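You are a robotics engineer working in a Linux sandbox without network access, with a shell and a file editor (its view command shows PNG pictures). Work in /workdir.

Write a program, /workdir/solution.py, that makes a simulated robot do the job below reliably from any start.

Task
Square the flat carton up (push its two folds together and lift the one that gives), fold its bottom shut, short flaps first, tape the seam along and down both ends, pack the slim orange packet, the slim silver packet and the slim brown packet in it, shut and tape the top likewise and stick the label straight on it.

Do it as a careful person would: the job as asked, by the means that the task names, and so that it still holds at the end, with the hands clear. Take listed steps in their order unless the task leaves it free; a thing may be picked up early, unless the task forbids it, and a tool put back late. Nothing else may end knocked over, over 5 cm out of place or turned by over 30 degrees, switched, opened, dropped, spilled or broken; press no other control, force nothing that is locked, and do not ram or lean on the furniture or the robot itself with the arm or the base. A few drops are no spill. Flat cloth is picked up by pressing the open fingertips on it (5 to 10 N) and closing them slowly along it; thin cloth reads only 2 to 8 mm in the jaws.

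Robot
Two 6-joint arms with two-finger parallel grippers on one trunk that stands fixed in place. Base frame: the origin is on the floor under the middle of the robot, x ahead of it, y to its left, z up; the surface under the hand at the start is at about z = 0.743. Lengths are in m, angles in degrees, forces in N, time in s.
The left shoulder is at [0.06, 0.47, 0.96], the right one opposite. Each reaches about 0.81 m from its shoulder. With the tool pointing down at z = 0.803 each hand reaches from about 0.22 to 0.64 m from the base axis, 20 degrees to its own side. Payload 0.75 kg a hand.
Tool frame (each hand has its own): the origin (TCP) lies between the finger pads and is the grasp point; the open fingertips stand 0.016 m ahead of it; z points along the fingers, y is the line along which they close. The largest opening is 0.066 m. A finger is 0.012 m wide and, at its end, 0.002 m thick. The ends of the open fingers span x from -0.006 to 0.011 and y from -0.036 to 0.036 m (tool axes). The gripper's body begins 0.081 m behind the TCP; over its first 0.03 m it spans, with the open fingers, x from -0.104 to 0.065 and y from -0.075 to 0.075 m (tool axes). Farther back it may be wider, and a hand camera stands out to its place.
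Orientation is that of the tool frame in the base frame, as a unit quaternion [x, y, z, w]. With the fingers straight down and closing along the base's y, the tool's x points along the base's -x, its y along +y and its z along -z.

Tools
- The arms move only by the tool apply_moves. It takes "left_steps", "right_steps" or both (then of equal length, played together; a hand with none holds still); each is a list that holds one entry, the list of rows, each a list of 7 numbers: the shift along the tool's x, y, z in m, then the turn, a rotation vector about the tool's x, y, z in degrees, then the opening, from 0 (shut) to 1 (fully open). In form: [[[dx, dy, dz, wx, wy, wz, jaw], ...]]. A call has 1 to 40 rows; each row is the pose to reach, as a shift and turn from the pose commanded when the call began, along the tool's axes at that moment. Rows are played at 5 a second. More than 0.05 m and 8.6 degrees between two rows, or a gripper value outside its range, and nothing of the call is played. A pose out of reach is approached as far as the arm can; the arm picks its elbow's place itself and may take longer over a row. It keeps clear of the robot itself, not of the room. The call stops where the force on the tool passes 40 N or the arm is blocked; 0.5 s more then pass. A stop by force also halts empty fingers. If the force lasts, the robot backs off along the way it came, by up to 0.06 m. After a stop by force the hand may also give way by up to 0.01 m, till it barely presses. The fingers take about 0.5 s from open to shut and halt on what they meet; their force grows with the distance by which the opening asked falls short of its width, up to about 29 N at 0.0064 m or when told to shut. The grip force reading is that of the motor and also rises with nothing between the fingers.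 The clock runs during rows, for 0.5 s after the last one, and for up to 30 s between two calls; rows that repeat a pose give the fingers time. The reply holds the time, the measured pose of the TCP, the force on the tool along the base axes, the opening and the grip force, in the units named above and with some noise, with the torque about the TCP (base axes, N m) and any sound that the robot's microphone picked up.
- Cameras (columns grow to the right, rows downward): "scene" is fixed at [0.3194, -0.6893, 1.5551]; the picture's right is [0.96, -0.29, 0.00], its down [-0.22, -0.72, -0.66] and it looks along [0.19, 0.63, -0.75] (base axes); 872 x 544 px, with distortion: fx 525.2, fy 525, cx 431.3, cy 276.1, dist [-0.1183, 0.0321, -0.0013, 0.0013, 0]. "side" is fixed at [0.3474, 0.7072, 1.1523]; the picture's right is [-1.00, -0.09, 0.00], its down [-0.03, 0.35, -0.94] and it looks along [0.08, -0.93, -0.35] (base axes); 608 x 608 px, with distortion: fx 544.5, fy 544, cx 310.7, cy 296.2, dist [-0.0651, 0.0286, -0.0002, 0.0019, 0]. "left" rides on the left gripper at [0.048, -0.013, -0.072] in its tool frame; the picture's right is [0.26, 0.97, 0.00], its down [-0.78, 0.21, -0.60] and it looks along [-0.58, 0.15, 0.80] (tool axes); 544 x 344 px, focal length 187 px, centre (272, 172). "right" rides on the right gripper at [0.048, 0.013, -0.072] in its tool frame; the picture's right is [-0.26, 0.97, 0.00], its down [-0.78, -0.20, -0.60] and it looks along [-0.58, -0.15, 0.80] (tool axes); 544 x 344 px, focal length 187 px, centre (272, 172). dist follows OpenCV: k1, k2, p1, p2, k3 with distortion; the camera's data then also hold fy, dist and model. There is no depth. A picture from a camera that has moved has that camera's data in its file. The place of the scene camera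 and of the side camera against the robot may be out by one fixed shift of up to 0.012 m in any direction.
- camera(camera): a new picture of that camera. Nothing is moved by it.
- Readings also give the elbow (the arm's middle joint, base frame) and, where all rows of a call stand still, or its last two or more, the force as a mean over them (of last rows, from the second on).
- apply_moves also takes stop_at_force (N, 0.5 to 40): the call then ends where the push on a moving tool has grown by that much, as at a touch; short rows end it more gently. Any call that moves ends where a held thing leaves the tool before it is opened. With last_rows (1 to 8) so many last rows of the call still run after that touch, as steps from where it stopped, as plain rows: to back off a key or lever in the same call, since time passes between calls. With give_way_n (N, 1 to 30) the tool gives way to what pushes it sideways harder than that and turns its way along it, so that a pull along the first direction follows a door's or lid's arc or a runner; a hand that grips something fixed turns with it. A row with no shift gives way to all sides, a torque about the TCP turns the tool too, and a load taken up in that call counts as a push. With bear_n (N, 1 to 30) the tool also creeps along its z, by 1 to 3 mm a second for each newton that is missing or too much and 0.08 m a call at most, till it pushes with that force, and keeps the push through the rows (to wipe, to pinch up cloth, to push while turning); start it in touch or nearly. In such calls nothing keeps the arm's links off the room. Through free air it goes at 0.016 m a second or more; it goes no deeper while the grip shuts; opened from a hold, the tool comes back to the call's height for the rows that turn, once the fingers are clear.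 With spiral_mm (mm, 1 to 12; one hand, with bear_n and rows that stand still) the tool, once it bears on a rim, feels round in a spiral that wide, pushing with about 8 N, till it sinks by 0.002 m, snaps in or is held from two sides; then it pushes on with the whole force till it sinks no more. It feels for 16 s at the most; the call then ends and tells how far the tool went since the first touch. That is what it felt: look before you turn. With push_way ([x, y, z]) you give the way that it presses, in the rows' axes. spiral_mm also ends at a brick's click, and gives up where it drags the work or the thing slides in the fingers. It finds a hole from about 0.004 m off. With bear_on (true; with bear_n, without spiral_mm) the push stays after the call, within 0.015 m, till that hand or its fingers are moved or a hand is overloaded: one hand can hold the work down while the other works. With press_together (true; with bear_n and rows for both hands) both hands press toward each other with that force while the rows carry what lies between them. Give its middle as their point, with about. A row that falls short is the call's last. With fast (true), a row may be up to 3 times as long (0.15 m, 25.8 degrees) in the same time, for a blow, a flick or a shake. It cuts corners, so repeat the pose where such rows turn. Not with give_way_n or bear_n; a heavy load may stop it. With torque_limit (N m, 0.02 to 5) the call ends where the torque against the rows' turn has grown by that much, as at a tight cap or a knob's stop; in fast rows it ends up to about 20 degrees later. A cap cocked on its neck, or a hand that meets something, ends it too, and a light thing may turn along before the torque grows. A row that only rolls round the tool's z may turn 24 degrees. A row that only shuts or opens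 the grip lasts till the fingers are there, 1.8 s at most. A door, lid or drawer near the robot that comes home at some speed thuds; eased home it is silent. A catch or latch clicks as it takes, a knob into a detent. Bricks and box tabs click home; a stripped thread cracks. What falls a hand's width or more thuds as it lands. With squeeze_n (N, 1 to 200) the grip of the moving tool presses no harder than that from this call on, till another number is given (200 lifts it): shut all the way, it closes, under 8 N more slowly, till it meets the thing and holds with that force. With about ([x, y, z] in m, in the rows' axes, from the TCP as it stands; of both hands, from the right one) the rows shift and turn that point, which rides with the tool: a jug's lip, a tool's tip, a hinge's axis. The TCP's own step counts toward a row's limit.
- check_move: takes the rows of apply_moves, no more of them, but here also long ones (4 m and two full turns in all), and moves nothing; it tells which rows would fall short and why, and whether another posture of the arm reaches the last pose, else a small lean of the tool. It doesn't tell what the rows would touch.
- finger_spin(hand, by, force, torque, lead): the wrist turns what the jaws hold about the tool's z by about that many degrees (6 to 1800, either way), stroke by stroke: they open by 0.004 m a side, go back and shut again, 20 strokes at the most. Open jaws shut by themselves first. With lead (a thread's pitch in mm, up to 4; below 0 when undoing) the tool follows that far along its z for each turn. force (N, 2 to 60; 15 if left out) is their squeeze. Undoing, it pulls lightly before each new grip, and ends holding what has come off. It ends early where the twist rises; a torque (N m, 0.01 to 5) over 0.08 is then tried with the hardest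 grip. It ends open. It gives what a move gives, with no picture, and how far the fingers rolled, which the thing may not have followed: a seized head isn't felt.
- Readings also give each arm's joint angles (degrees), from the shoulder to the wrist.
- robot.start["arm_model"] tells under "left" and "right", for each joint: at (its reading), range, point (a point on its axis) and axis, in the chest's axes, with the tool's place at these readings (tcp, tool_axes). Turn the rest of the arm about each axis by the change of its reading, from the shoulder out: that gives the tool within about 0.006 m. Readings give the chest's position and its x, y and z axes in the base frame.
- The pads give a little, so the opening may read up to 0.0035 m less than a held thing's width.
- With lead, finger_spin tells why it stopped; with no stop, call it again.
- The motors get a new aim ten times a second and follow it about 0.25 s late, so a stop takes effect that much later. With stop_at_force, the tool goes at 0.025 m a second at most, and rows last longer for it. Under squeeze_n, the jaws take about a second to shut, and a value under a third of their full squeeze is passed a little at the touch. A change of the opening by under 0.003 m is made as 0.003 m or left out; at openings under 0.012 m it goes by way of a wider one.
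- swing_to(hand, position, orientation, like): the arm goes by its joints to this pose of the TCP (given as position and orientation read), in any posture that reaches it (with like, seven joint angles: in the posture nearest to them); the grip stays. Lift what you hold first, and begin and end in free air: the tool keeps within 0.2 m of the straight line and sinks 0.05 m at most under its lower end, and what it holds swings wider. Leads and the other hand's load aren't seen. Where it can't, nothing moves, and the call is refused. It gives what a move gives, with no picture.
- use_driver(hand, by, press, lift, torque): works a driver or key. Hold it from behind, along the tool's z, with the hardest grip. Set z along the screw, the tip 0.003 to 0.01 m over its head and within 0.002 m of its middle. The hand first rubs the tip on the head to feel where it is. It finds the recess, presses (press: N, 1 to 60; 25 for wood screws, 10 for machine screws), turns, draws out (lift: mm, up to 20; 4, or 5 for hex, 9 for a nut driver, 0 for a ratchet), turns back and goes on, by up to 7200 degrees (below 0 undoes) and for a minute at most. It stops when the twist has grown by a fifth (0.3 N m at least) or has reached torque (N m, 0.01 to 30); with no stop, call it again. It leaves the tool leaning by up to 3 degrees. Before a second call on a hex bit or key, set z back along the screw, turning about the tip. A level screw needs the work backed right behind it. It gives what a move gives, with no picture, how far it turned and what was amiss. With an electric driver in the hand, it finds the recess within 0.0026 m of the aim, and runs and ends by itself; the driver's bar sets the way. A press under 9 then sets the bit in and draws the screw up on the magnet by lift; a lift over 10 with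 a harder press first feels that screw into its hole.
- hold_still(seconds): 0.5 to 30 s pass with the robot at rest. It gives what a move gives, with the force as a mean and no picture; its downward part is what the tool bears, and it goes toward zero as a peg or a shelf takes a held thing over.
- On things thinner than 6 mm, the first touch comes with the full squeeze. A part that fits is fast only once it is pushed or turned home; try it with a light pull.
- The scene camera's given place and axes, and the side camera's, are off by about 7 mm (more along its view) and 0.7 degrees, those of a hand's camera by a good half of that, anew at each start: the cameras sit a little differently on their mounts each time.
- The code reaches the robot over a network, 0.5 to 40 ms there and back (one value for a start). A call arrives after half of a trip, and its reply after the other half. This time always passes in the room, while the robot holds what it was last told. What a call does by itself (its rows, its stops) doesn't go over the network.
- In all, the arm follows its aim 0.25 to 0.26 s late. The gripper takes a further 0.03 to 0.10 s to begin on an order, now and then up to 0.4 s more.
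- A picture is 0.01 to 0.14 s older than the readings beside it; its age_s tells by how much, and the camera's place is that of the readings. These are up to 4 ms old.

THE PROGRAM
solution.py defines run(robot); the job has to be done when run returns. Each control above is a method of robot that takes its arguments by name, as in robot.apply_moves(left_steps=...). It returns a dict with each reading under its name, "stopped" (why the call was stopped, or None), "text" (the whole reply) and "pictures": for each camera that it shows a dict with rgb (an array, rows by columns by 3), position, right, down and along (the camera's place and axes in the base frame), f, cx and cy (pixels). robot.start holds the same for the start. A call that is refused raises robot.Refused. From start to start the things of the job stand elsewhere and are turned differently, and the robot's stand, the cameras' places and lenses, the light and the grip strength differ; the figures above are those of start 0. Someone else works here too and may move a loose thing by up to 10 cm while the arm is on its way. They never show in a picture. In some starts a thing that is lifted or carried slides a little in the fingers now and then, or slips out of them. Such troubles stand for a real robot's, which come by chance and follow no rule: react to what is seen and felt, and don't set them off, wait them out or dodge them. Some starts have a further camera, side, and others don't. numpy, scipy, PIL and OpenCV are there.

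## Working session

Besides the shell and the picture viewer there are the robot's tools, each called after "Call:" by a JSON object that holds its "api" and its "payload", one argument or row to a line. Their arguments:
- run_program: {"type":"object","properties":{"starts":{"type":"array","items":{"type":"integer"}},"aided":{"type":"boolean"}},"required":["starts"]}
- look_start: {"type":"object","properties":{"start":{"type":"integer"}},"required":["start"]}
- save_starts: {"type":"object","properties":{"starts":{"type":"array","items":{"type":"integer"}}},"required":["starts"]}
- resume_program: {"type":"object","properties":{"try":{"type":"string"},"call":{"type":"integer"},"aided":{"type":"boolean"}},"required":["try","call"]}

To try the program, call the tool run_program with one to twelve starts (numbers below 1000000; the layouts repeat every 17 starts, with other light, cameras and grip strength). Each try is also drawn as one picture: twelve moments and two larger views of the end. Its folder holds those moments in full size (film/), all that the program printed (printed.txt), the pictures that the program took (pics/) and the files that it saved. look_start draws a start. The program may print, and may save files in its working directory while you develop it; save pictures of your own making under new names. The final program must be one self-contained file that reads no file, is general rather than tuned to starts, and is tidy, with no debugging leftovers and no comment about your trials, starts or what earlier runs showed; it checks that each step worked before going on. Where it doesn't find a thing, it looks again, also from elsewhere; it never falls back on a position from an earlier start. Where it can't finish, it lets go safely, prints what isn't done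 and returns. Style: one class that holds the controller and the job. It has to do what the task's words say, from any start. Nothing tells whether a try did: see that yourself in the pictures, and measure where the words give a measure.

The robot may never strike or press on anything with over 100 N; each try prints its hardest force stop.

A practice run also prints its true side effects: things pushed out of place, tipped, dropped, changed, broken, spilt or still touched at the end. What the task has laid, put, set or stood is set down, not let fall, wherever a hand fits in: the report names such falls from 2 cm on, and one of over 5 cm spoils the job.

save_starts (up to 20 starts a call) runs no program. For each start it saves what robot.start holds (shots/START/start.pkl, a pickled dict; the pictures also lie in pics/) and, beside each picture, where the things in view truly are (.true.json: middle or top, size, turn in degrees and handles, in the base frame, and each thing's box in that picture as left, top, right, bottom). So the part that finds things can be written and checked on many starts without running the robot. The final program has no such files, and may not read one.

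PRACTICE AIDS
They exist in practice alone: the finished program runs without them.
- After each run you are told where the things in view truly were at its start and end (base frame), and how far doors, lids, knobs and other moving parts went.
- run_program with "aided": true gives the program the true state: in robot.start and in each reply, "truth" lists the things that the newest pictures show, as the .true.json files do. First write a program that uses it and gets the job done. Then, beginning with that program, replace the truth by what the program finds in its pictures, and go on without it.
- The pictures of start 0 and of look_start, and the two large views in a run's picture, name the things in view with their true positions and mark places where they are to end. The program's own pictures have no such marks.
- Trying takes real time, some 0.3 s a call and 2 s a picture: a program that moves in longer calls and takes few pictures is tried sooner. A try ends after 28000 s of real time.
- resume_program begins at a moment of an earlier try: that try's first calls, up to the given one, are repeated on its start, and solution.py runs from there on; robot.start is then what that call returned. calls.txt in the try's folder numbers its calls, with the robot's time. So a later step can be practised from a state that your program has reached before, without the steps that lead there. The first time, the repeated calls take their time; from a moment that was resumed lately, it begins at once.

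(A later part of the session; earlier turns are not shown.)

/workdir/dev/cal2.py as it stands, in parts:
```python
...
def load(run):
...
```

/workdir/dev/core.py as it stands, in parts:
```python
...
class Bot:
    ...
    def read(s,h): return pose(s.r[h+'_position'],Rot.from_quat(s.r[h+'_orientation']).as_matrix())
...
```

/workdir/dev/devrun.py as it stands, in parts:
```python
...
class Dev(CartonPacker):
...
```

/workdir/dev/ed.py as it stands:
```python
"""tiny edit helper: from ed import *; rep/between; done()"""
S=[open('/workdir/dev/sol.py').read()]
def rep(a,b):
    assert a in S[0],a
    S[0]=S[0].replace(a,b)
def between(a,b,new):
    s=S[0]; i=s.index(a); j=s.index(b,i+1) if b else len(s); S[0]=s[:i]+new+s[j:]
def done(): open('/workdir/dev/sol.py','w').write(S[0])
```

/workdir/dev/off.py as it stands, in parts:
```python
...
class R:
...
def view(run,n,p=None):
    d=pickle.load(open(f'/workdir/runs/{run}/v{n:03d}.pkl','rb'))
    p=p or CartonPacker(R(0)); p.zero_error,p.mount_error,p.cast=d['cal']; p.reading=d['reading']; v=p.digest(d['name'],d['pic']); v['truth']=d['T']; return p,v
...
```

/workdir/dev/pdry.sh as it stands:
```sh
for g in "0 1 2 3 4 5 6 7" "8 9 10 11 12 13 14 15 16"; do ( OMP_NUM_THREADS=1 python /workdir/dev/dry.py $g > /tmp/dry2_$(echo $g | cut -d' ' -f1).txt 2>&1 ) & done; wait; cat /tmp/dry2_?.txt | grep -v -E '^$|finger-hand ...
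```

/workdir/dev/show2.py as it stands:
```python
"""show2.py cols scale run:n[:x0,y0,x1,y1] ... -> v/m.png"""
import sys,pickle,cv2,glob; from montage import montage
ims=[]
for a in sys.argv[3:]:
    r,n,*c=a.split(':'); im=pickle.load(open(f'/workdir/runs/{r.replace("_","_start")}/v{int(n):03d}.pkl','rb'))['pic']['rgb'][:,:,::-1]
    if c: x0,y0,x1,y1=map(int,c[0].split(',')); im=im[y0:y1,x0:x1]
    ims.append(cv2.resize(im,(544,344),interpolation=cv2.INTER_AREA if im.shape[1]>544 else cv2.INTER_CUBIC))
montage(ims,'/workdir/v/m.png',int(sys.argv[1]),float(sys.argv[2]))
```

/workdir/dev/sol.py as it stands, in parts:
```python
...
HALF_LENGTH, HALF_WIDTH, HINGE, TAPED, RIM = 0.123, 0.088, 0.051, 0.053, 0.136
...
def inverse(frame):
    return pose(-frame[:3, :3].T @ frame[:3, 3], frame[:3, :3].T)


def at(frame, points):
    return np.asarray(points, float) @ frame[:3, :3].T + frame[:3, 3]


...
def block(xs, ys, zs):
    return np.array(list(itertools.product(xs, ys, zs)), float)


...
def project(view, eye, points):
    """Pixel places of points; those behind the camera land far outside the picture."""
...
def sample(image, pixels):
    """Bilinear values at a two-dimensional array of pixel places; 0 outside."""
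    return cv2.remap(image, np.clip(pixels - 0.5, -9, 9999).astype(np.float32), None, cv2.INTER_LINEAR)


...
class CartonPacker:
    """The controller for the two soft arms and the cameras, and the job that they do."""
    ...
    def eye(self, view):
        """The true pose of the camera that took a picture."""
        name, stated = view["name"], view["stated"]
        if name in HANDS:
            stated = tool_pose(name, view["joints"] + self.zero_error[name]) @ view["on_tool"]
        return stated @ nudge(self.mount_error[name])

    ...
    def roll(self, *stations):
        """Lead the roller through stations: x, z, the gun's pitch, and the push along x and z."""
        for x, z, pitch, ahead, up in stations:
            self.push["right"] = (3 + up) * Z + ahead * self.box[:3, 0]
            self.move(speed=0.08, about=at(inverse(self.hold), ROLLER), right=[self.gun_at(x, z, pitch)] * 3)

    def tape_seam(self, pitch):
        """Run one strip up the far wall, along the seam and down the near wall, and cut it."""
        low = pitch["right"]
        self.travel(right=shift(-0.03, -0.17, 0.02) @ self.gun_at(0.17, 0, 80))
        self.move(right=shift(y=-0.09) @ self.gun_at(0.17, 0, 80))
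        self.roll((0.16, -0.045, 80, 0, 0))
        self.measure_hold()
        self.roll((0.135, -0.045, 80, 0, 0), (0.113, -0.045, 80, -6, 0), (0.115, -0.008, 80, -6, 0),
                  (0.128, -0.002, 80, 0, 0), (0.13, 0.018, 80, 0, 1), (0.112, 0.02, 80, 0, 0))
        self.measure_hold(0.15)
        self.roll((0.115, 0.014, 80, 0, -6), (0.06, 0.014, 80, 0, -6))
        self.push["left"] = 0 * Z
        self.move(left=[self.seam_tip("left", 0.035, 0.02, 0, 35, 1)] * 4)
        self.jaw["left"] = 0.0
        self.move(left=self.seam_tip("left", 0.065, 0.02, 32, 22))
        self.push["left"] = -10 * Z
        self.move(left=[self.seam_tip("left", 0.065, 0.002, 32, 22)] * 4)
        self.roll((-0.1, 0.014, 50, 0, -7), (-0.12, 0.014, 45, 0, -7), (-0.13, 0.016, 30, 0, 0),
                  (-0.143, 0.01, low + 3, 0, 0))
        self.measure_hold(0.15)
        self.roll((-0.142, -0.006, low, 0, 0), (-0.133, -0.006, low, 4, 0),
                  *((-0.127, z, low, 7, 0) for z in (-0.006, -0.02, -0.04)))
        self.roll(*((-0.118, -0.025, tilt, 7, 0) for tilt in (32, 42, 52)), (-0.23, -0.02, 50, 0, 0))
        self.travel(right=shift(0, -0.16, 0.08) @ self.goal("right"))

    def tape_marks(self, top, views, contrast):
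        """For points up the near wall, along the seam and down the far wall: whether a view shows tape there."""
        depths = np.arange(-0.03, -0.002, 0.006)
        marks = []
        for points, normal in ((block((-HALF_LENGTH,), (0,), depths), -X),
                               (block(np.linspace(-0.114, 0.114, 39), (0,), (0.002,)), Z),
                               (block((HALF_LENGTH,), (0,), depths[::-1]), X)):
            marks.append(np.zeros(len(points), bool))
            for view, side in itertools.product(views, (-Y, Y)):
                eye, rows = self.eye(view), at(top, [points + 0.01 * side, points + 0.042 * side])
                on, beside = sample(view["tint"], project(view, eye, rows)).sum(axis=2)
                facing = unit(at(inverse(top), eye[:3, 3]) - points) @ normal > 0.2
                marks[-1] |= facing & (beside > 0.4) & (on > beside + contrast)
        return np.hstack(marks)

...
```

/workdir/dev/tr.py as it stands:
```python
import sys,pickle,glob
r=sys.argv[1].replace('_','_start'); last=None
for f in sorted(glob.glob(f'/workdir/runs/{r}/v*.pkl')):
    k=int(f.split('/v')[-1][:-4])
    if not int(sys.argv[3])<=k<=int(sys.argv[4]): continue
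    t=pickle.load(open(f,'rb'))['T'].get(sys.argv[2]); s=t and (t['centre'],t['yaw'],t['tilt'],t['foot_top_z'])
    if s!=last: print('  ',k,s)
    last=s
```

View /workdir/v/m.png

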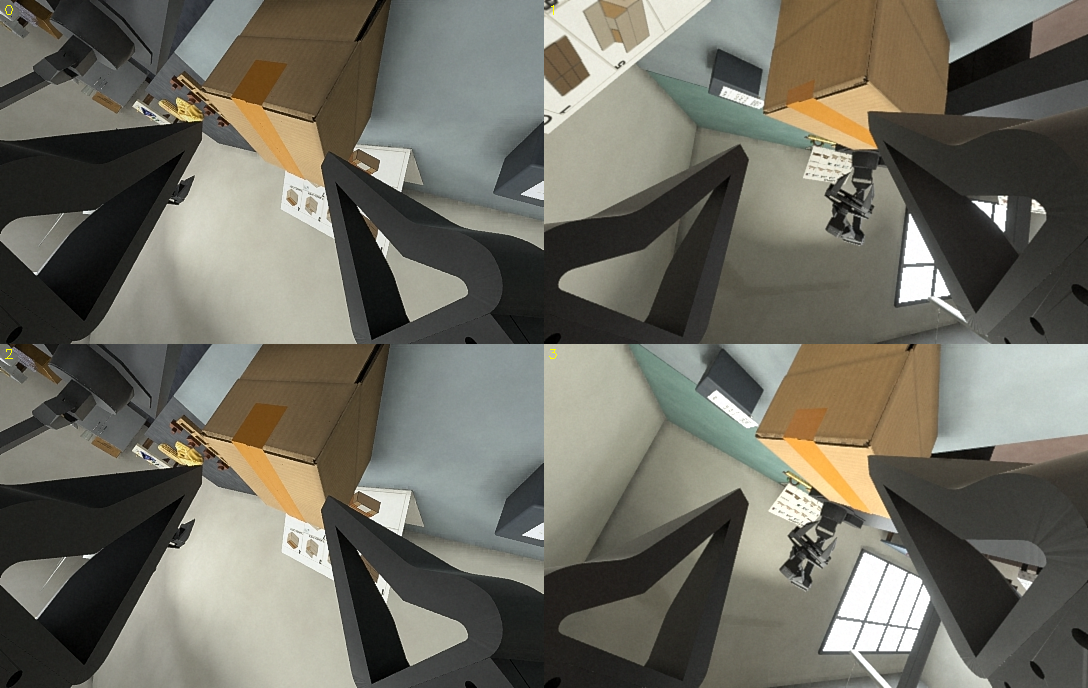

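```bash
cd /workdir/dev; sed -n 610,660p sol.py
```

```text
    # ------------------------------------------------------------ seeing

    def look(self, *names):
        return [self.digest(name, self.call("camera", camera=name)["pictures"][name]) for name in names]

    def look_from(self, hand, place, point):
        """Take a hand to a place, in the posture that suits it best, for a picture of a point."""
        def ease(tool):
            joints = arm_joints(hand, tool)
            return -99 if joints is None else (min(self.room_at(hand, joints), 1)
                                               - np.abs(joints - self.target[hand]).max() / 400)

        self.jaw[hand] = 1.0
        self.travel(**{hand: max((pose(place, aim(point - place, (1, 2, 0)) @ turn(Z, roll) @ turn(Y, 5))
                                  for roll in range(0, 360, 20)), key=ease)})
        self.wait(0.5)
        return self.look(hand)

    def view_table(self, hand):
        """Pictures of a hand's own part of the table."""
        aside, views = (0, 0.07, -0.05)[self.tries % 3] * SIDE[hand], []
        for x, y, ahead in LOOKOUTS[hand]:
            place = np.array([x, y + aside, self.table + 0.3])
            views += self.look_from(hand, place, (x + ahead, y - 0.03, self.table))
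        return views + self.look("scene")

    def eye(self, view):
        """The true pose of the camera that took a picture."""
        name, stated = view["name"], view["stated"]
        if name in HANDS:
            stated = tool_pose(name, view["joints"] + self.zero_error[name]) @ view["on_tool"]
        return stated @ nudge(self.mount_error[name])

    def digest(self, name, picture):
        """Turn a picture into a view: lens, place, smoothed colours, tints, and where the robot is in it."""
        rgb = cv2.GaussianBlur(picture["rgb"].astype(np.float32), (0, 0), 0.7)
        axes = Rotation.from_matrix(np.stack([picture[key] for key in ("right", "down", "along")], axis=1))
        view = {"name": name, "rgb": rgb, "stated": pose(picture["position"], axes.as_matrix()),
                "focus": np.array([picture["f"], picture.get("fy", picture["f"])]),
                "centre": np.array([picture["cx"], picture["cy"]]),
                "dist": np.array(picture.get("dist", np.zeros(5)), float),
                "tint": -np.diff(np.log(rgb + 8), axis=2) - self.cast[name]}
        if name in HANDS:
            view["joints"] = self.joints(name)
            view["on_tool"] = inverse(tool_pose(name, view["joints"])) @ view["stated"]
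        rows, columns = rgb.shape[:2]
        grid = (np.mgrid[2:columns:4, 2:rows:4].T - view["centre"]) / view["focus"]
        straight = cv2.undistortPoints(grid.reshape(-1, 1, 2), np.eye(3), view["dist"]).reshape(grid.shape)
        rays = unit(np.dstack([straight, np.ones(grid.shape[:2])]))
        balls = np.vstack([arm_balls(hand, self.joints(hand) + self.zero_error[hand], self.width(hand))
                           for hand in HANDS])
```

```bash
cd /workdir/dev; cat off.py; cat > t66.py <<'E'
from off import *
import devrun
p=devrun.Dev(R(0)); p.__dict__.update(pickle.load(open(sorted(glob.glob('/workdir/runs/093_start66/state_40?.pkl'))[0],'rb')))
for n in (275,403):
    v=view(p,'093_start66',n); v=v[0] if isinstance(v,tuple) else v
    top=p.top(); eye=p.eye(v); print(at(inverse(top),eye[:3,3]))
    for y in (-.042,-.01,.01,.042):
        pts=block((HALF_LENGTH,),(y,),np.arange(-.006,-.05,-.006)); uv=project(v,eye,at(top,pts)); print(y,sample(v['tint'],uv).sum(-1).round(2),uv[[0,4]].round().tolist())
E
cd /tmp; /workdir/dev/py /workdir/dev/t66.py
```

```text
"""offline helpers for sol.py on old (core2) pictures"""
import sys,glob,json,pickle,time; sys.path.insert(0,'/workdir/dev')
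import tools; from fit_cam import flat_truth; from montage import montage
from sol import *
np.set_printoptions(precision=3,suppress=True,linewidth=200)
class R:
    def __init__(s,n): s.start=pickle.load(open(f'/workdir/shots/{n}/start.pkl','rb'))
def truth(n):
    T={}
    for f in glob.glob(f'/workdir/shots/{n}/pics/*.true.json'):
        for t in json.load(open(f))['things']: T[t['name']]=t
    return T
def oldview(p,f):
    c=tools.load(f); p.reading={**{h+'_joint angles':np.insert(c['q'][h],2,0) for h in HANDS},**{h+'_gripper_width':c['width'][h] for h in HANDS}}
    v=p.digest(f.split('/')[-1].split('_')[1],c); v['truth']=c['truth']; return v
def draw(p,v,things,reach=.005,mask=True):
    im=v['rgb'][:,:,::-1].astype(np.uint8).copy(); e=p.eye(v)
    if mask: im[v['robot']]=im[v['robot']]//2+np.uint8([60,0,40])
    for shape,F in things:
        for c,_ in shape:
            for u in project(v,e,at(F,outline(c,at(inverse(F),e[:3,3]),.004)[0])):
                if abs(u).max()<1e4: cv2.circle(im,tuple(u.astype(int)),0,(255,0,0),-1)
        for u in edge_matches(v,e,shape,F,reach)[1] if reach>1e-4 else []: cv2.circle(im,tuple(u.astype(int)),1,(0,255,0),-1)
    return im
def view(run,n,p=None):
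    d=pickle.load(open(f'/workdir/runs/{run}/v{n:03d}.pkl','rb'))
    p=p or CartonPacker(R(0)); p.zero_error,p.mount_error,p.cast=d['cal']; p.reading=d['reading']; v=p.digest(d['name'],d['pic']); v['truth']=d['T']; return p,v
heading=lambda F:np.degrees(np.arctan2(F[1,0],F[0,0]))
def uviews(run,names,calrun,widths=(.066,.066)):
    """views of an unaided run's pictures, with the calibration of an aided run of the same start"""
    fs=sorted(glob.glob(f'/workdir/runs/{calrun}/v*.pkl'))[::-1]; on={}
    for f in fs:
        p,v=view(calrun,int(f[-7:-4]))
        if v['name'] in HANDS: on.setdefault(v['name'],v['on_tool'])
        if len(on)==2: break
    pics={}; p.reading=dict(p.reading)
    for n in names:
        c=json.load(open(f'/workdir/runs/{run}/pics/{n}.json')); c['rgb']=cv2.imread(f'/workdir/runs/{run}/pics/{n}.png')[:,:,::-1]; pics[n]=c
    def setq(n):
        h=n.split('_')[1]; c=pics[n]
        if h in HANDS:
            T=pose(c['position'],Rotation.from_matrix(np.stack([c[k] for k in('right','down','along')],1)).as_matrix())
            p.reading[h+'_joint angles']=np.insert(arm_joints(h,T@inverse(on[h])),2,0); p.reading[h+'_gripper_width']=widths[HANDS.index(h)]
    for n in names: setq(n)
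    return p,[(setq(n),p.digest(n.split('_')[1],pics[n]))[1] for n in names]Traceback (most recent call last):
  File "/workdir/dev/t66.py", line 5, in <module>
    v=view(p,'093_start66',n); v=v[0] if isinstance(v,tuple) else v
  File "/workdir/dev/off.py", line 26, in view
    d=pickle.load(open(f'/workdir/runs/{run}/v{n:03d}.pkl','rb'))
                                              ^^^^^^^
ValueError: Unknown format code 'd' for object of type 'str'
```

```bash
cd /workdir/dev; sed -i "s/v=view(p,'093_start66',n).*/v=view('093_start66',n,p)[1]/" t66.py; cd /tmp; /workdir/dev/py /workdir/dev/t66.py
```

```text
[ 0.247 -0.174  0.088]Traceback (most recent call last):
  File "/workdir/dev/t66.py", line 8, in <module>
    pts=block((HALF_LENGTH,),(y,),np.arange(-.006,-.05,-.006)); uv=project(v,eye,at(top,pts)); print(y,sample(v['tint'],uv).sum(-1).round(2),uv[[0,4]].round().tolist())
                                                                                                       ~~~~~~^^^^^^^^^^^^^^
  File "/workdir/dev/sol.py", line 188, in sample
    return cv2.remap(image, np.clip(pixels - 0.5, -9, 9999).astype(np.float32), None, cv2.INTER_LINEAR)
           ~~~~~~~~~^^^^^^^^^^^^^^^^^^^^^^^^^^^^^^^^^^^^^^^^^^^^^^^^^^^^^^^^^^^^^^^^^^^^^^^^^^^^^^^^^^^
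cv2.error: OpenCV(4.12.0) /io/opencv/modules/imgproc/src/imgwarp.cpp:1821: error: (-215:Assertion failed) ((map1.type() == CV_32FC2 || map1.type() == CV_16SC2) && map2.empty()) || (map1.type() == CV_32FC1 && map2.type() == CV_32FC1) in function 'remap'
```

```bash
cd /workdir/dev; sed -i "s/sample(v\['tint'\],uv)/sample(v['tint'],uv[None])/" t66.py; cd /tmp; /workdir/dev/py /workdir/dev/t66.py
```

```text
[ 0.247 -0.174  0.088]
-0.042 [[0.66 0.67 0.68 0.69 0.69 0.7  0.7  0.68]] [[281.0, 86.0], [284.0, 63.0]]
-0.01 [[1.07 1.08 0.86 0.68 0.69 0.68 0.68 0.68]] [[260.0, 93.0], [263.0, 73.0]]
0.01 [[1.02 1.   0.84 0.69 0.7  0.69 0.69 0.68]] [[249.0, 97.0], [252.0, 78.0]]
0.042 [[0.66 0.67 0.69 0.68 0.69 0.68 0.68 0.69]] [[234.0, 103.0], [237.0, 85.0]]
[ 0.258 -0.164  0.09 ]
-0.042 [[0.65 0.69 0.7  0.69 0.68 0.7  0.7  0.69]] [[285.0, 91.0], [295.0, 70.0]]
-0.01 [[1.02 1.03 1.02 1.07 1.03 1.08 0.68 0.69]] [[262.0, 90.0], [271.0, 71.0]]
0.01 [[0.99 1.01 1.02 1.03 1.02 1.02 0.7  0.68]] [[250.0, 89.0], [258.0, 71.0]]
0.042 [[0.67 0.69 0.69 0.7  0.68 0.7  0.67 0.68]] [[232.0, 88.0], [240.0, 72.0]]
```

```bash
cd /workdir/dev; cat > tails.py <<'E'
from off import *
import devrun,re,os
for d in sorted(glob.glob(f'/workdir/runs/{sys.argv[1]}_*')):
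    run=d.split('/')[-1]; out=open(d+'/out.txt').read(); o=[]
    for m in re.finditer(r'tape (\d+) \S+\nCK (\d+) \d+:seal',out):
        n=int(m.group(1)); p=CartonPacker(R(0)); p.__dict__.update(pickle.load(open(f'{d}/state_{n}.pkl','rb'))); top=p.top(); r=[]
        for k,sgn in((n-4,-1),(n-1,1)):
            v=view(run,k,p)[1]; z=np.arange(-.008,-.085,-.002)
            t=[sample(v['tint'],project(v,p.eye(v),at(top,block((sgn*HALF_LENGTH,),(y,),z)))[None]).sum(-1)[0] for y in(-.045,0,.045)]
            on=t[1]>np.minimum(t[0],t[2])+.1; r.append(round(-1000*z[np.argmin(on)]))
        o.append(r)
    print(run,o)
E
cd /tmp; /workdir/dev/py /workdir/dev/tails.py 093;  /workdir/dev/py /workdir/dev/tails.py 082
```

```text
093_start62 [[62, 64], [8, 8]]
093_start63 [[64, 58], [8, 8]]
093_start64 [[64, 62], [8, 8]]
093_start65 []
093_start66 [[62, 40], [8, 40]]
093_start67 [[64, 60], [8, 8]]
093_start68 [[62, 60], [8, 8]]
093_start69 [[62, 60], [8, 8]]
082_start43 [[62, 60], [8, 8]]
082_start44 [[62, 60], [8, 8]]
082_start45 [[62, 62], [8, 8]]
082_start46 [[62, 62], [8, 8]]
082_start47 [[62, 64], [8, 8]]
082_start49 [[60, 60], [8, 8]]
082_start50 [[64, 62], [8, 8]]
082_start51 [[62, 62], [8, 8]]
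```

```bash
cd /workdir/dev; sed -i 's/z\[np.argmin(on)\]/z[on].min() if on.any() else 0/' tails.py; cd /tmp; /workdir/dev/py /workdir/dev/tails.py 093; cd /workdir/runs; for s in 66 62 64 69; do echo $s; grep -A3 -B3 "roller (0.113" 093_start$s/log.txt | cut -d'|' -f1,2 | sed 's/roll:1253 move | r//; s/ *roller ([^)]*)//' | tr '\n' ' ' | sed 's/--/\n/g'; echo; done
```

```text
093_start62 [[60, 62], [84, 84]]
093_start63 [[62, 56], [84, 84]]
093_start64 [[62, 60], [84, 84]]
093_start65 []
093_start66 [[60, 38], [84, 84]]
093_start67 [[62, 58], [84, 84]]
093_start68 [[60, 58], [84, 84]]
093_start69 [[60, 58], [84, 84]]
66
224  e 3,0,-3 F 6,2,-3 w22   134,-1,-46 225  e 3,-1,-1 F 8,0,-3 w23   134,-5,-43 226  e -0,1,1 F -1,-4,-7 w23   133,-1,-5 227  e 2,-1,-0 F -4,-2,-6 w22  
 352  e 1,-0,-2 F 6,2,-2 w22   133,-2,-46 353  e 2,-3,-2 F 9,-1,-2 w23   135,-4,-44 354  e -2,2,1 F -0,-5,-7 w23   134,3,-5 355  e 1,-2,2 F 1,-1,-3 w22  
 731  e 2,-1,-4 F 6,1,-3 w22   136,-5,-48 732  e 2,-2,-3 F 8,0,-4 w23   137,-5,-47 733  e -1,1,-4 F 4,-2,-7 w23   135,0,-10 734  e 2,-1,1 F -3,-3,-5 w22  
62
257  e 3,-3,-2 F 5,2,-3 w22   132,-5,-42 258  e 5,-5,-0 F 10,-0,-2 w22   133,-5,-39 259  e 2,-3,3 F 0,-5,-5 w22   131,-5,1 260  e -1,-0,2 F -2,-1,-4 w22  
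 653  e -1,-2,-3 F 6,2,-3 w22   137,-4,-42 654  e 3,-4,-0 F 9,-0,-4 w22   136,-5,-41 655  e 1,-2,-3 F 5,-3,-8 w22   135,-6,-6 656  e -1,-1,1 F -4,-2,-6 w22  
64
227  e 1,-1,-2 F 4,2,-4 w22   131,-3,-45 228  e 4,-5,-0 F 8,-2,-3 w22   131,-4,-43 229  e 1,-2,-4 F 5,-3,-6 w22   131,-0,-9 230  e -1,-2,-1 F -4,-3,-6 w22  
 638  e 1,-1,-0 F 6,2,-4 w22   136,2,-44 639  e 3,-4,-0 F 9,-0,-5 w22   136,1,-44 640  e 2,-0,-3 F 4,-1,-7 w22   135,5,-10 641  e 0,-1,2 F -3,-1,-4 w22  
69
223  e 2,-0,-3 F 6,2,-3 w22   137,0,-47 224  e 4,-4,-1 F 9,-0,-3 w22   135,-1,-46 225  e -1,1,1 F 1,-4,-6 w23   134,2,-6 226  e 0,-2,1 F -4,-2,-7 w22  
 608  e -2,-1,-5 F 5,4,-6 w22   134,-3,-49 609  e 1,-2,-2 F 7,-1,-4 w22   135,-3,-45 610  e -2,1,-3 F 5,-2,-6 w22   135,-0,-9 611  e 0,-2,1 F -3,-3,-5 w22  
```

```bash
cd /workdir/dev; sed -n 278,330p sol.py; grep -n "13:seal" ../runs/093_start6[46]/out.txt | cut -c1-80; grep -n -A1 "roller (0.113" ../runs/093_start64/log.txt | head -3;  ./py tr.py 093_64 "red tape gun" 630 640
```

```text
    points, pixels, normals = matches
    return np.sum((project(view, eye, at(frame, points)) - pixels) * normals, axis=1)


# ---------------------------------------------------------------- shapes: lists of (convex body, colour)

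TABLE_TOP = block(np.arange(0.34, 0.7, 0.02), np.arange(-0.2, 0.3, 0.02), (0.74,))

# The flat carton's frame lies under the middle of its lowest long wall, x toward the fold that gives.
FLAT_SHEET = [(block((-0.118, 0.288), (-RIM, RIM), (0.01,)), "board")]
FLAT_FLAPS = [(np.array([(x, side * y, z) for x, z in ends for y in (0.06, rim)]), "board") for side in (-1, 1)
              for ends, rim in ((((-0.117, 0.0065), (0.04, 0.0114)), 0.1333),
                                (((0.06, 0.0125), (0.287, 0.0125)), 0.1363))]


def lying_tube(skew):
    """The carton on its side, its end walls at this angle to the table."""
    lean, height = 0.173 * cos(skew), 0.003 + 0.173 * sin(skew)
    ends = np.array([-HALF_LENGTH, HALF_LENGTH])
    return [(np.vstack([block(ends, (-RIM, RIM), (0,)), block(ends + lean, (-RIM, RIM), (height,))]), "board")]


def standing_box(below, flaps_up):
    """The carton on end, with all four upper flaps standing, only the two long ones, or none."""
    ends = (-HALF_LENGTH, HALF_LENGTH)
    shape = [(block(ends, (-HALF_WIDTH, HALF_WIDTH), (-below, RIM if flaps_up == 4 else HINGE)), "board")]
    if flaps_up == 2:
        shape += [(block(ends, (side * HALF_WIDTH,), (HINGE, RIM)), "board") for side in (-1, 1)]
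    return shape


def disc(x, y, radius, zs):
    return np.array([(x + radius * cos(angle), y + radius * sin(angle), z) for angle in range(0, 360, 10) for z in zs])


# The tape gun's frame lies where the fingers take its handle, x toward its nose, z up while it lies on the table.
# Its first two parts, the handle and the hub, show in any light; upside down, a plate hides most of the hub.
# After a fall it may also stand on the rim of its roll, propped by its nose or by the heel of its handle.
HUB = disc(0.094, 0.027, 0.038, (0.031,))
GUN = [(block((-0.094, 0.035), (-0.0095, 0.0095), (-0.009, 0.021)), "red"), (HUB, "red"),
       (disc(0.094, 0.027, 0.054, (-0.018, 0.03)), "tape")]
GUN_UPSIDE_DOWN = [(block((-0.094, 0.018), (-0.0095, 0.0095), (-0.009, 0.021)), "red"),
                   (HUB[HUB[:, 1] > 0.039] * (1, -1, 1), "red")]
GUN_ON_EDGE = [[(at(shift(0, -0.006, z) @ turn(Y, pitch) @ turn(X, -90), body), colour) for body, colour in GUN]
               for z, pitch in ((0.107, 35), (0.021, -22))]
GUN_HEIGHT, GUN_SAG = 0.023, 50
ROLLER = np.array([0.1995, -0.0325, 0.006])

# A packet's frame lies under its middle, the label's in its middle with the free end toward -x.
PACKET = np.vstack([block((-0.063, 0.063), (-0.025, 0.025), (0.0115,)),
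                    block((-0.054, 0.054), (-0.021, 0.021), (0.002, 0.021))])
LABEL = block((-0.057, 0.057), (-0.038, 0.038), (0,))
LABEL_HEIGHT = 0.075
../runs/093_start64/out.txt:122:CK 690 13:seal t 1124.4 c 0.455,-0.009,0.795 y-2
../runs/093_start66/out.txt:131:CK 783 13:seal t 1251.1 c 0.467,0.003,0.791 y-25
231:    roller (0.113, -0.045, 80, -6, 0) 131,-4,-43
232-229 roll:1253 move | r e 1,-2,-4 F 5,-3,-6 w22 | c 0.467,-0.028,0.879 y149 t90 w89 b90,91,90,90 t-0,0,2,2 heard: rip
--
   630 ([0.458, -0.415, 1.063], 55.0, 13, [1.0, 1.126])
   631 ([0.458, -0.414, 1.063], 55.0, 13, [1.0, 1.126])
   635 ([0.581, -0.165, 0.953], -31.0, 89, [0.791, 1.115])
```

```bash
cd /workdir/dev; ./py show2.py 2 1.0 093_64:686 093_64:689 093_66:779 093_66:782
```

```text
(no output)
```

View /workdir/v/m.png

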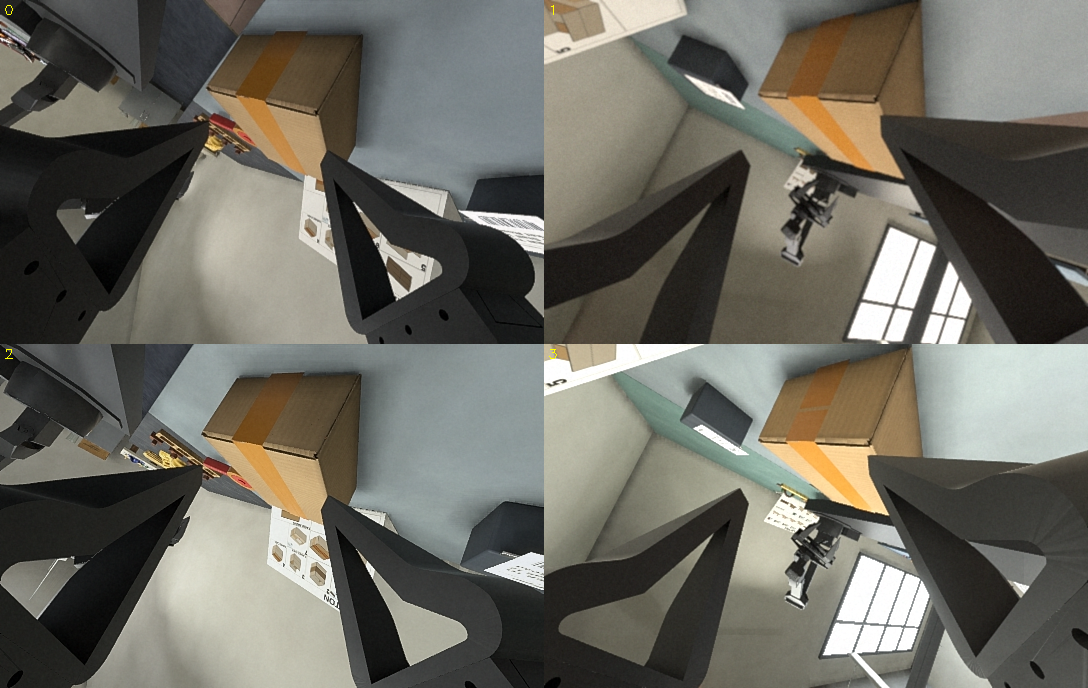

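```bash
cd /workdir/dev; cat > e.py <<'E'
from ed import *
rep("self.roll((0.16, -0.045, 80, 0, 0))","self.roll((0.16, -0.055, 80, 0, 0))")
rep("(0.135, -0.045, 80, 0, 0), (0.113, -0.045, 80, -6, 0)","(0.135, -0.055, 80, 0, 0), (0.113, -0.055, 80, -6, 0)")
rep("depths = np.arange(-0.03, -0.002, 0.006)","depths = np.arange(-0.042, -0.002, 0.006)")
done()
E
./py e.py; cat full.py; cat res.py; sh pdry.sh 2>&1 | cut -c1-220 | tail -32
```

```text
from devrun import *
def run(robot): Dev(robot).go()
from devrun import *
def run(robot):
    s,k=resumed(robot,'082'); s.go(k)
0 | ok | 1053 | pack orange 1 [(0.03, 0, 28), (0, 0, 20)] l@1338 obst room -0.1 1.0 | pack orange 1 [(0.03, 0, 28), (0, 0, 20)] l@1338 obst room -0.1 1.0 | pack orange 1 [(0.03, 0, 28), (0, 0, 20)] l@1338 obst room -0.1 
1 | ok | 969; 2 | ok | 953; 3 | ok | 995 |rake
4 | ok | 964; 5 | ok | 944; 6 | ok | 958 | turn_over [(12, 40, 0), (12, 10, 0)] l@1008 obst room 0.4 1.0 |rake
7 | ok | 988; 
open_carton r finger-gun 1482 - 4:0 6:0
open_up r finger-gun 885 - 4:0 6:1
open_carton l finger-packet 1481 - 7:1
open_up l finger-packet 885 - 7:1
square_carton l finger-packet 1488 - 7:1
8 | ok | 976; 9 | ok | 982 | pack brown 0 [(0.03, 170, 28), (0, 0, 20)] l@1340 obst room 0.2 1.0
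10 | ok | 961; 11 | ok | 965 |rake
12 | ok | 936; 13 | ok | 934; 14 | no part of the table is known to be within reach of both arms['achieve:1582', 'open_carton:1476', 'require:435'] | 124; 15 | ok | 974; 16 | ok | 953 | stick_label [(-20, 20), (0, 20)] l
open_carton r finger-gun 1482 - 9:-10 13:-11
open_up r finger-gun 885 - 9:-6 13:-10
label_box l rail-plate 1553 - 16:4
```

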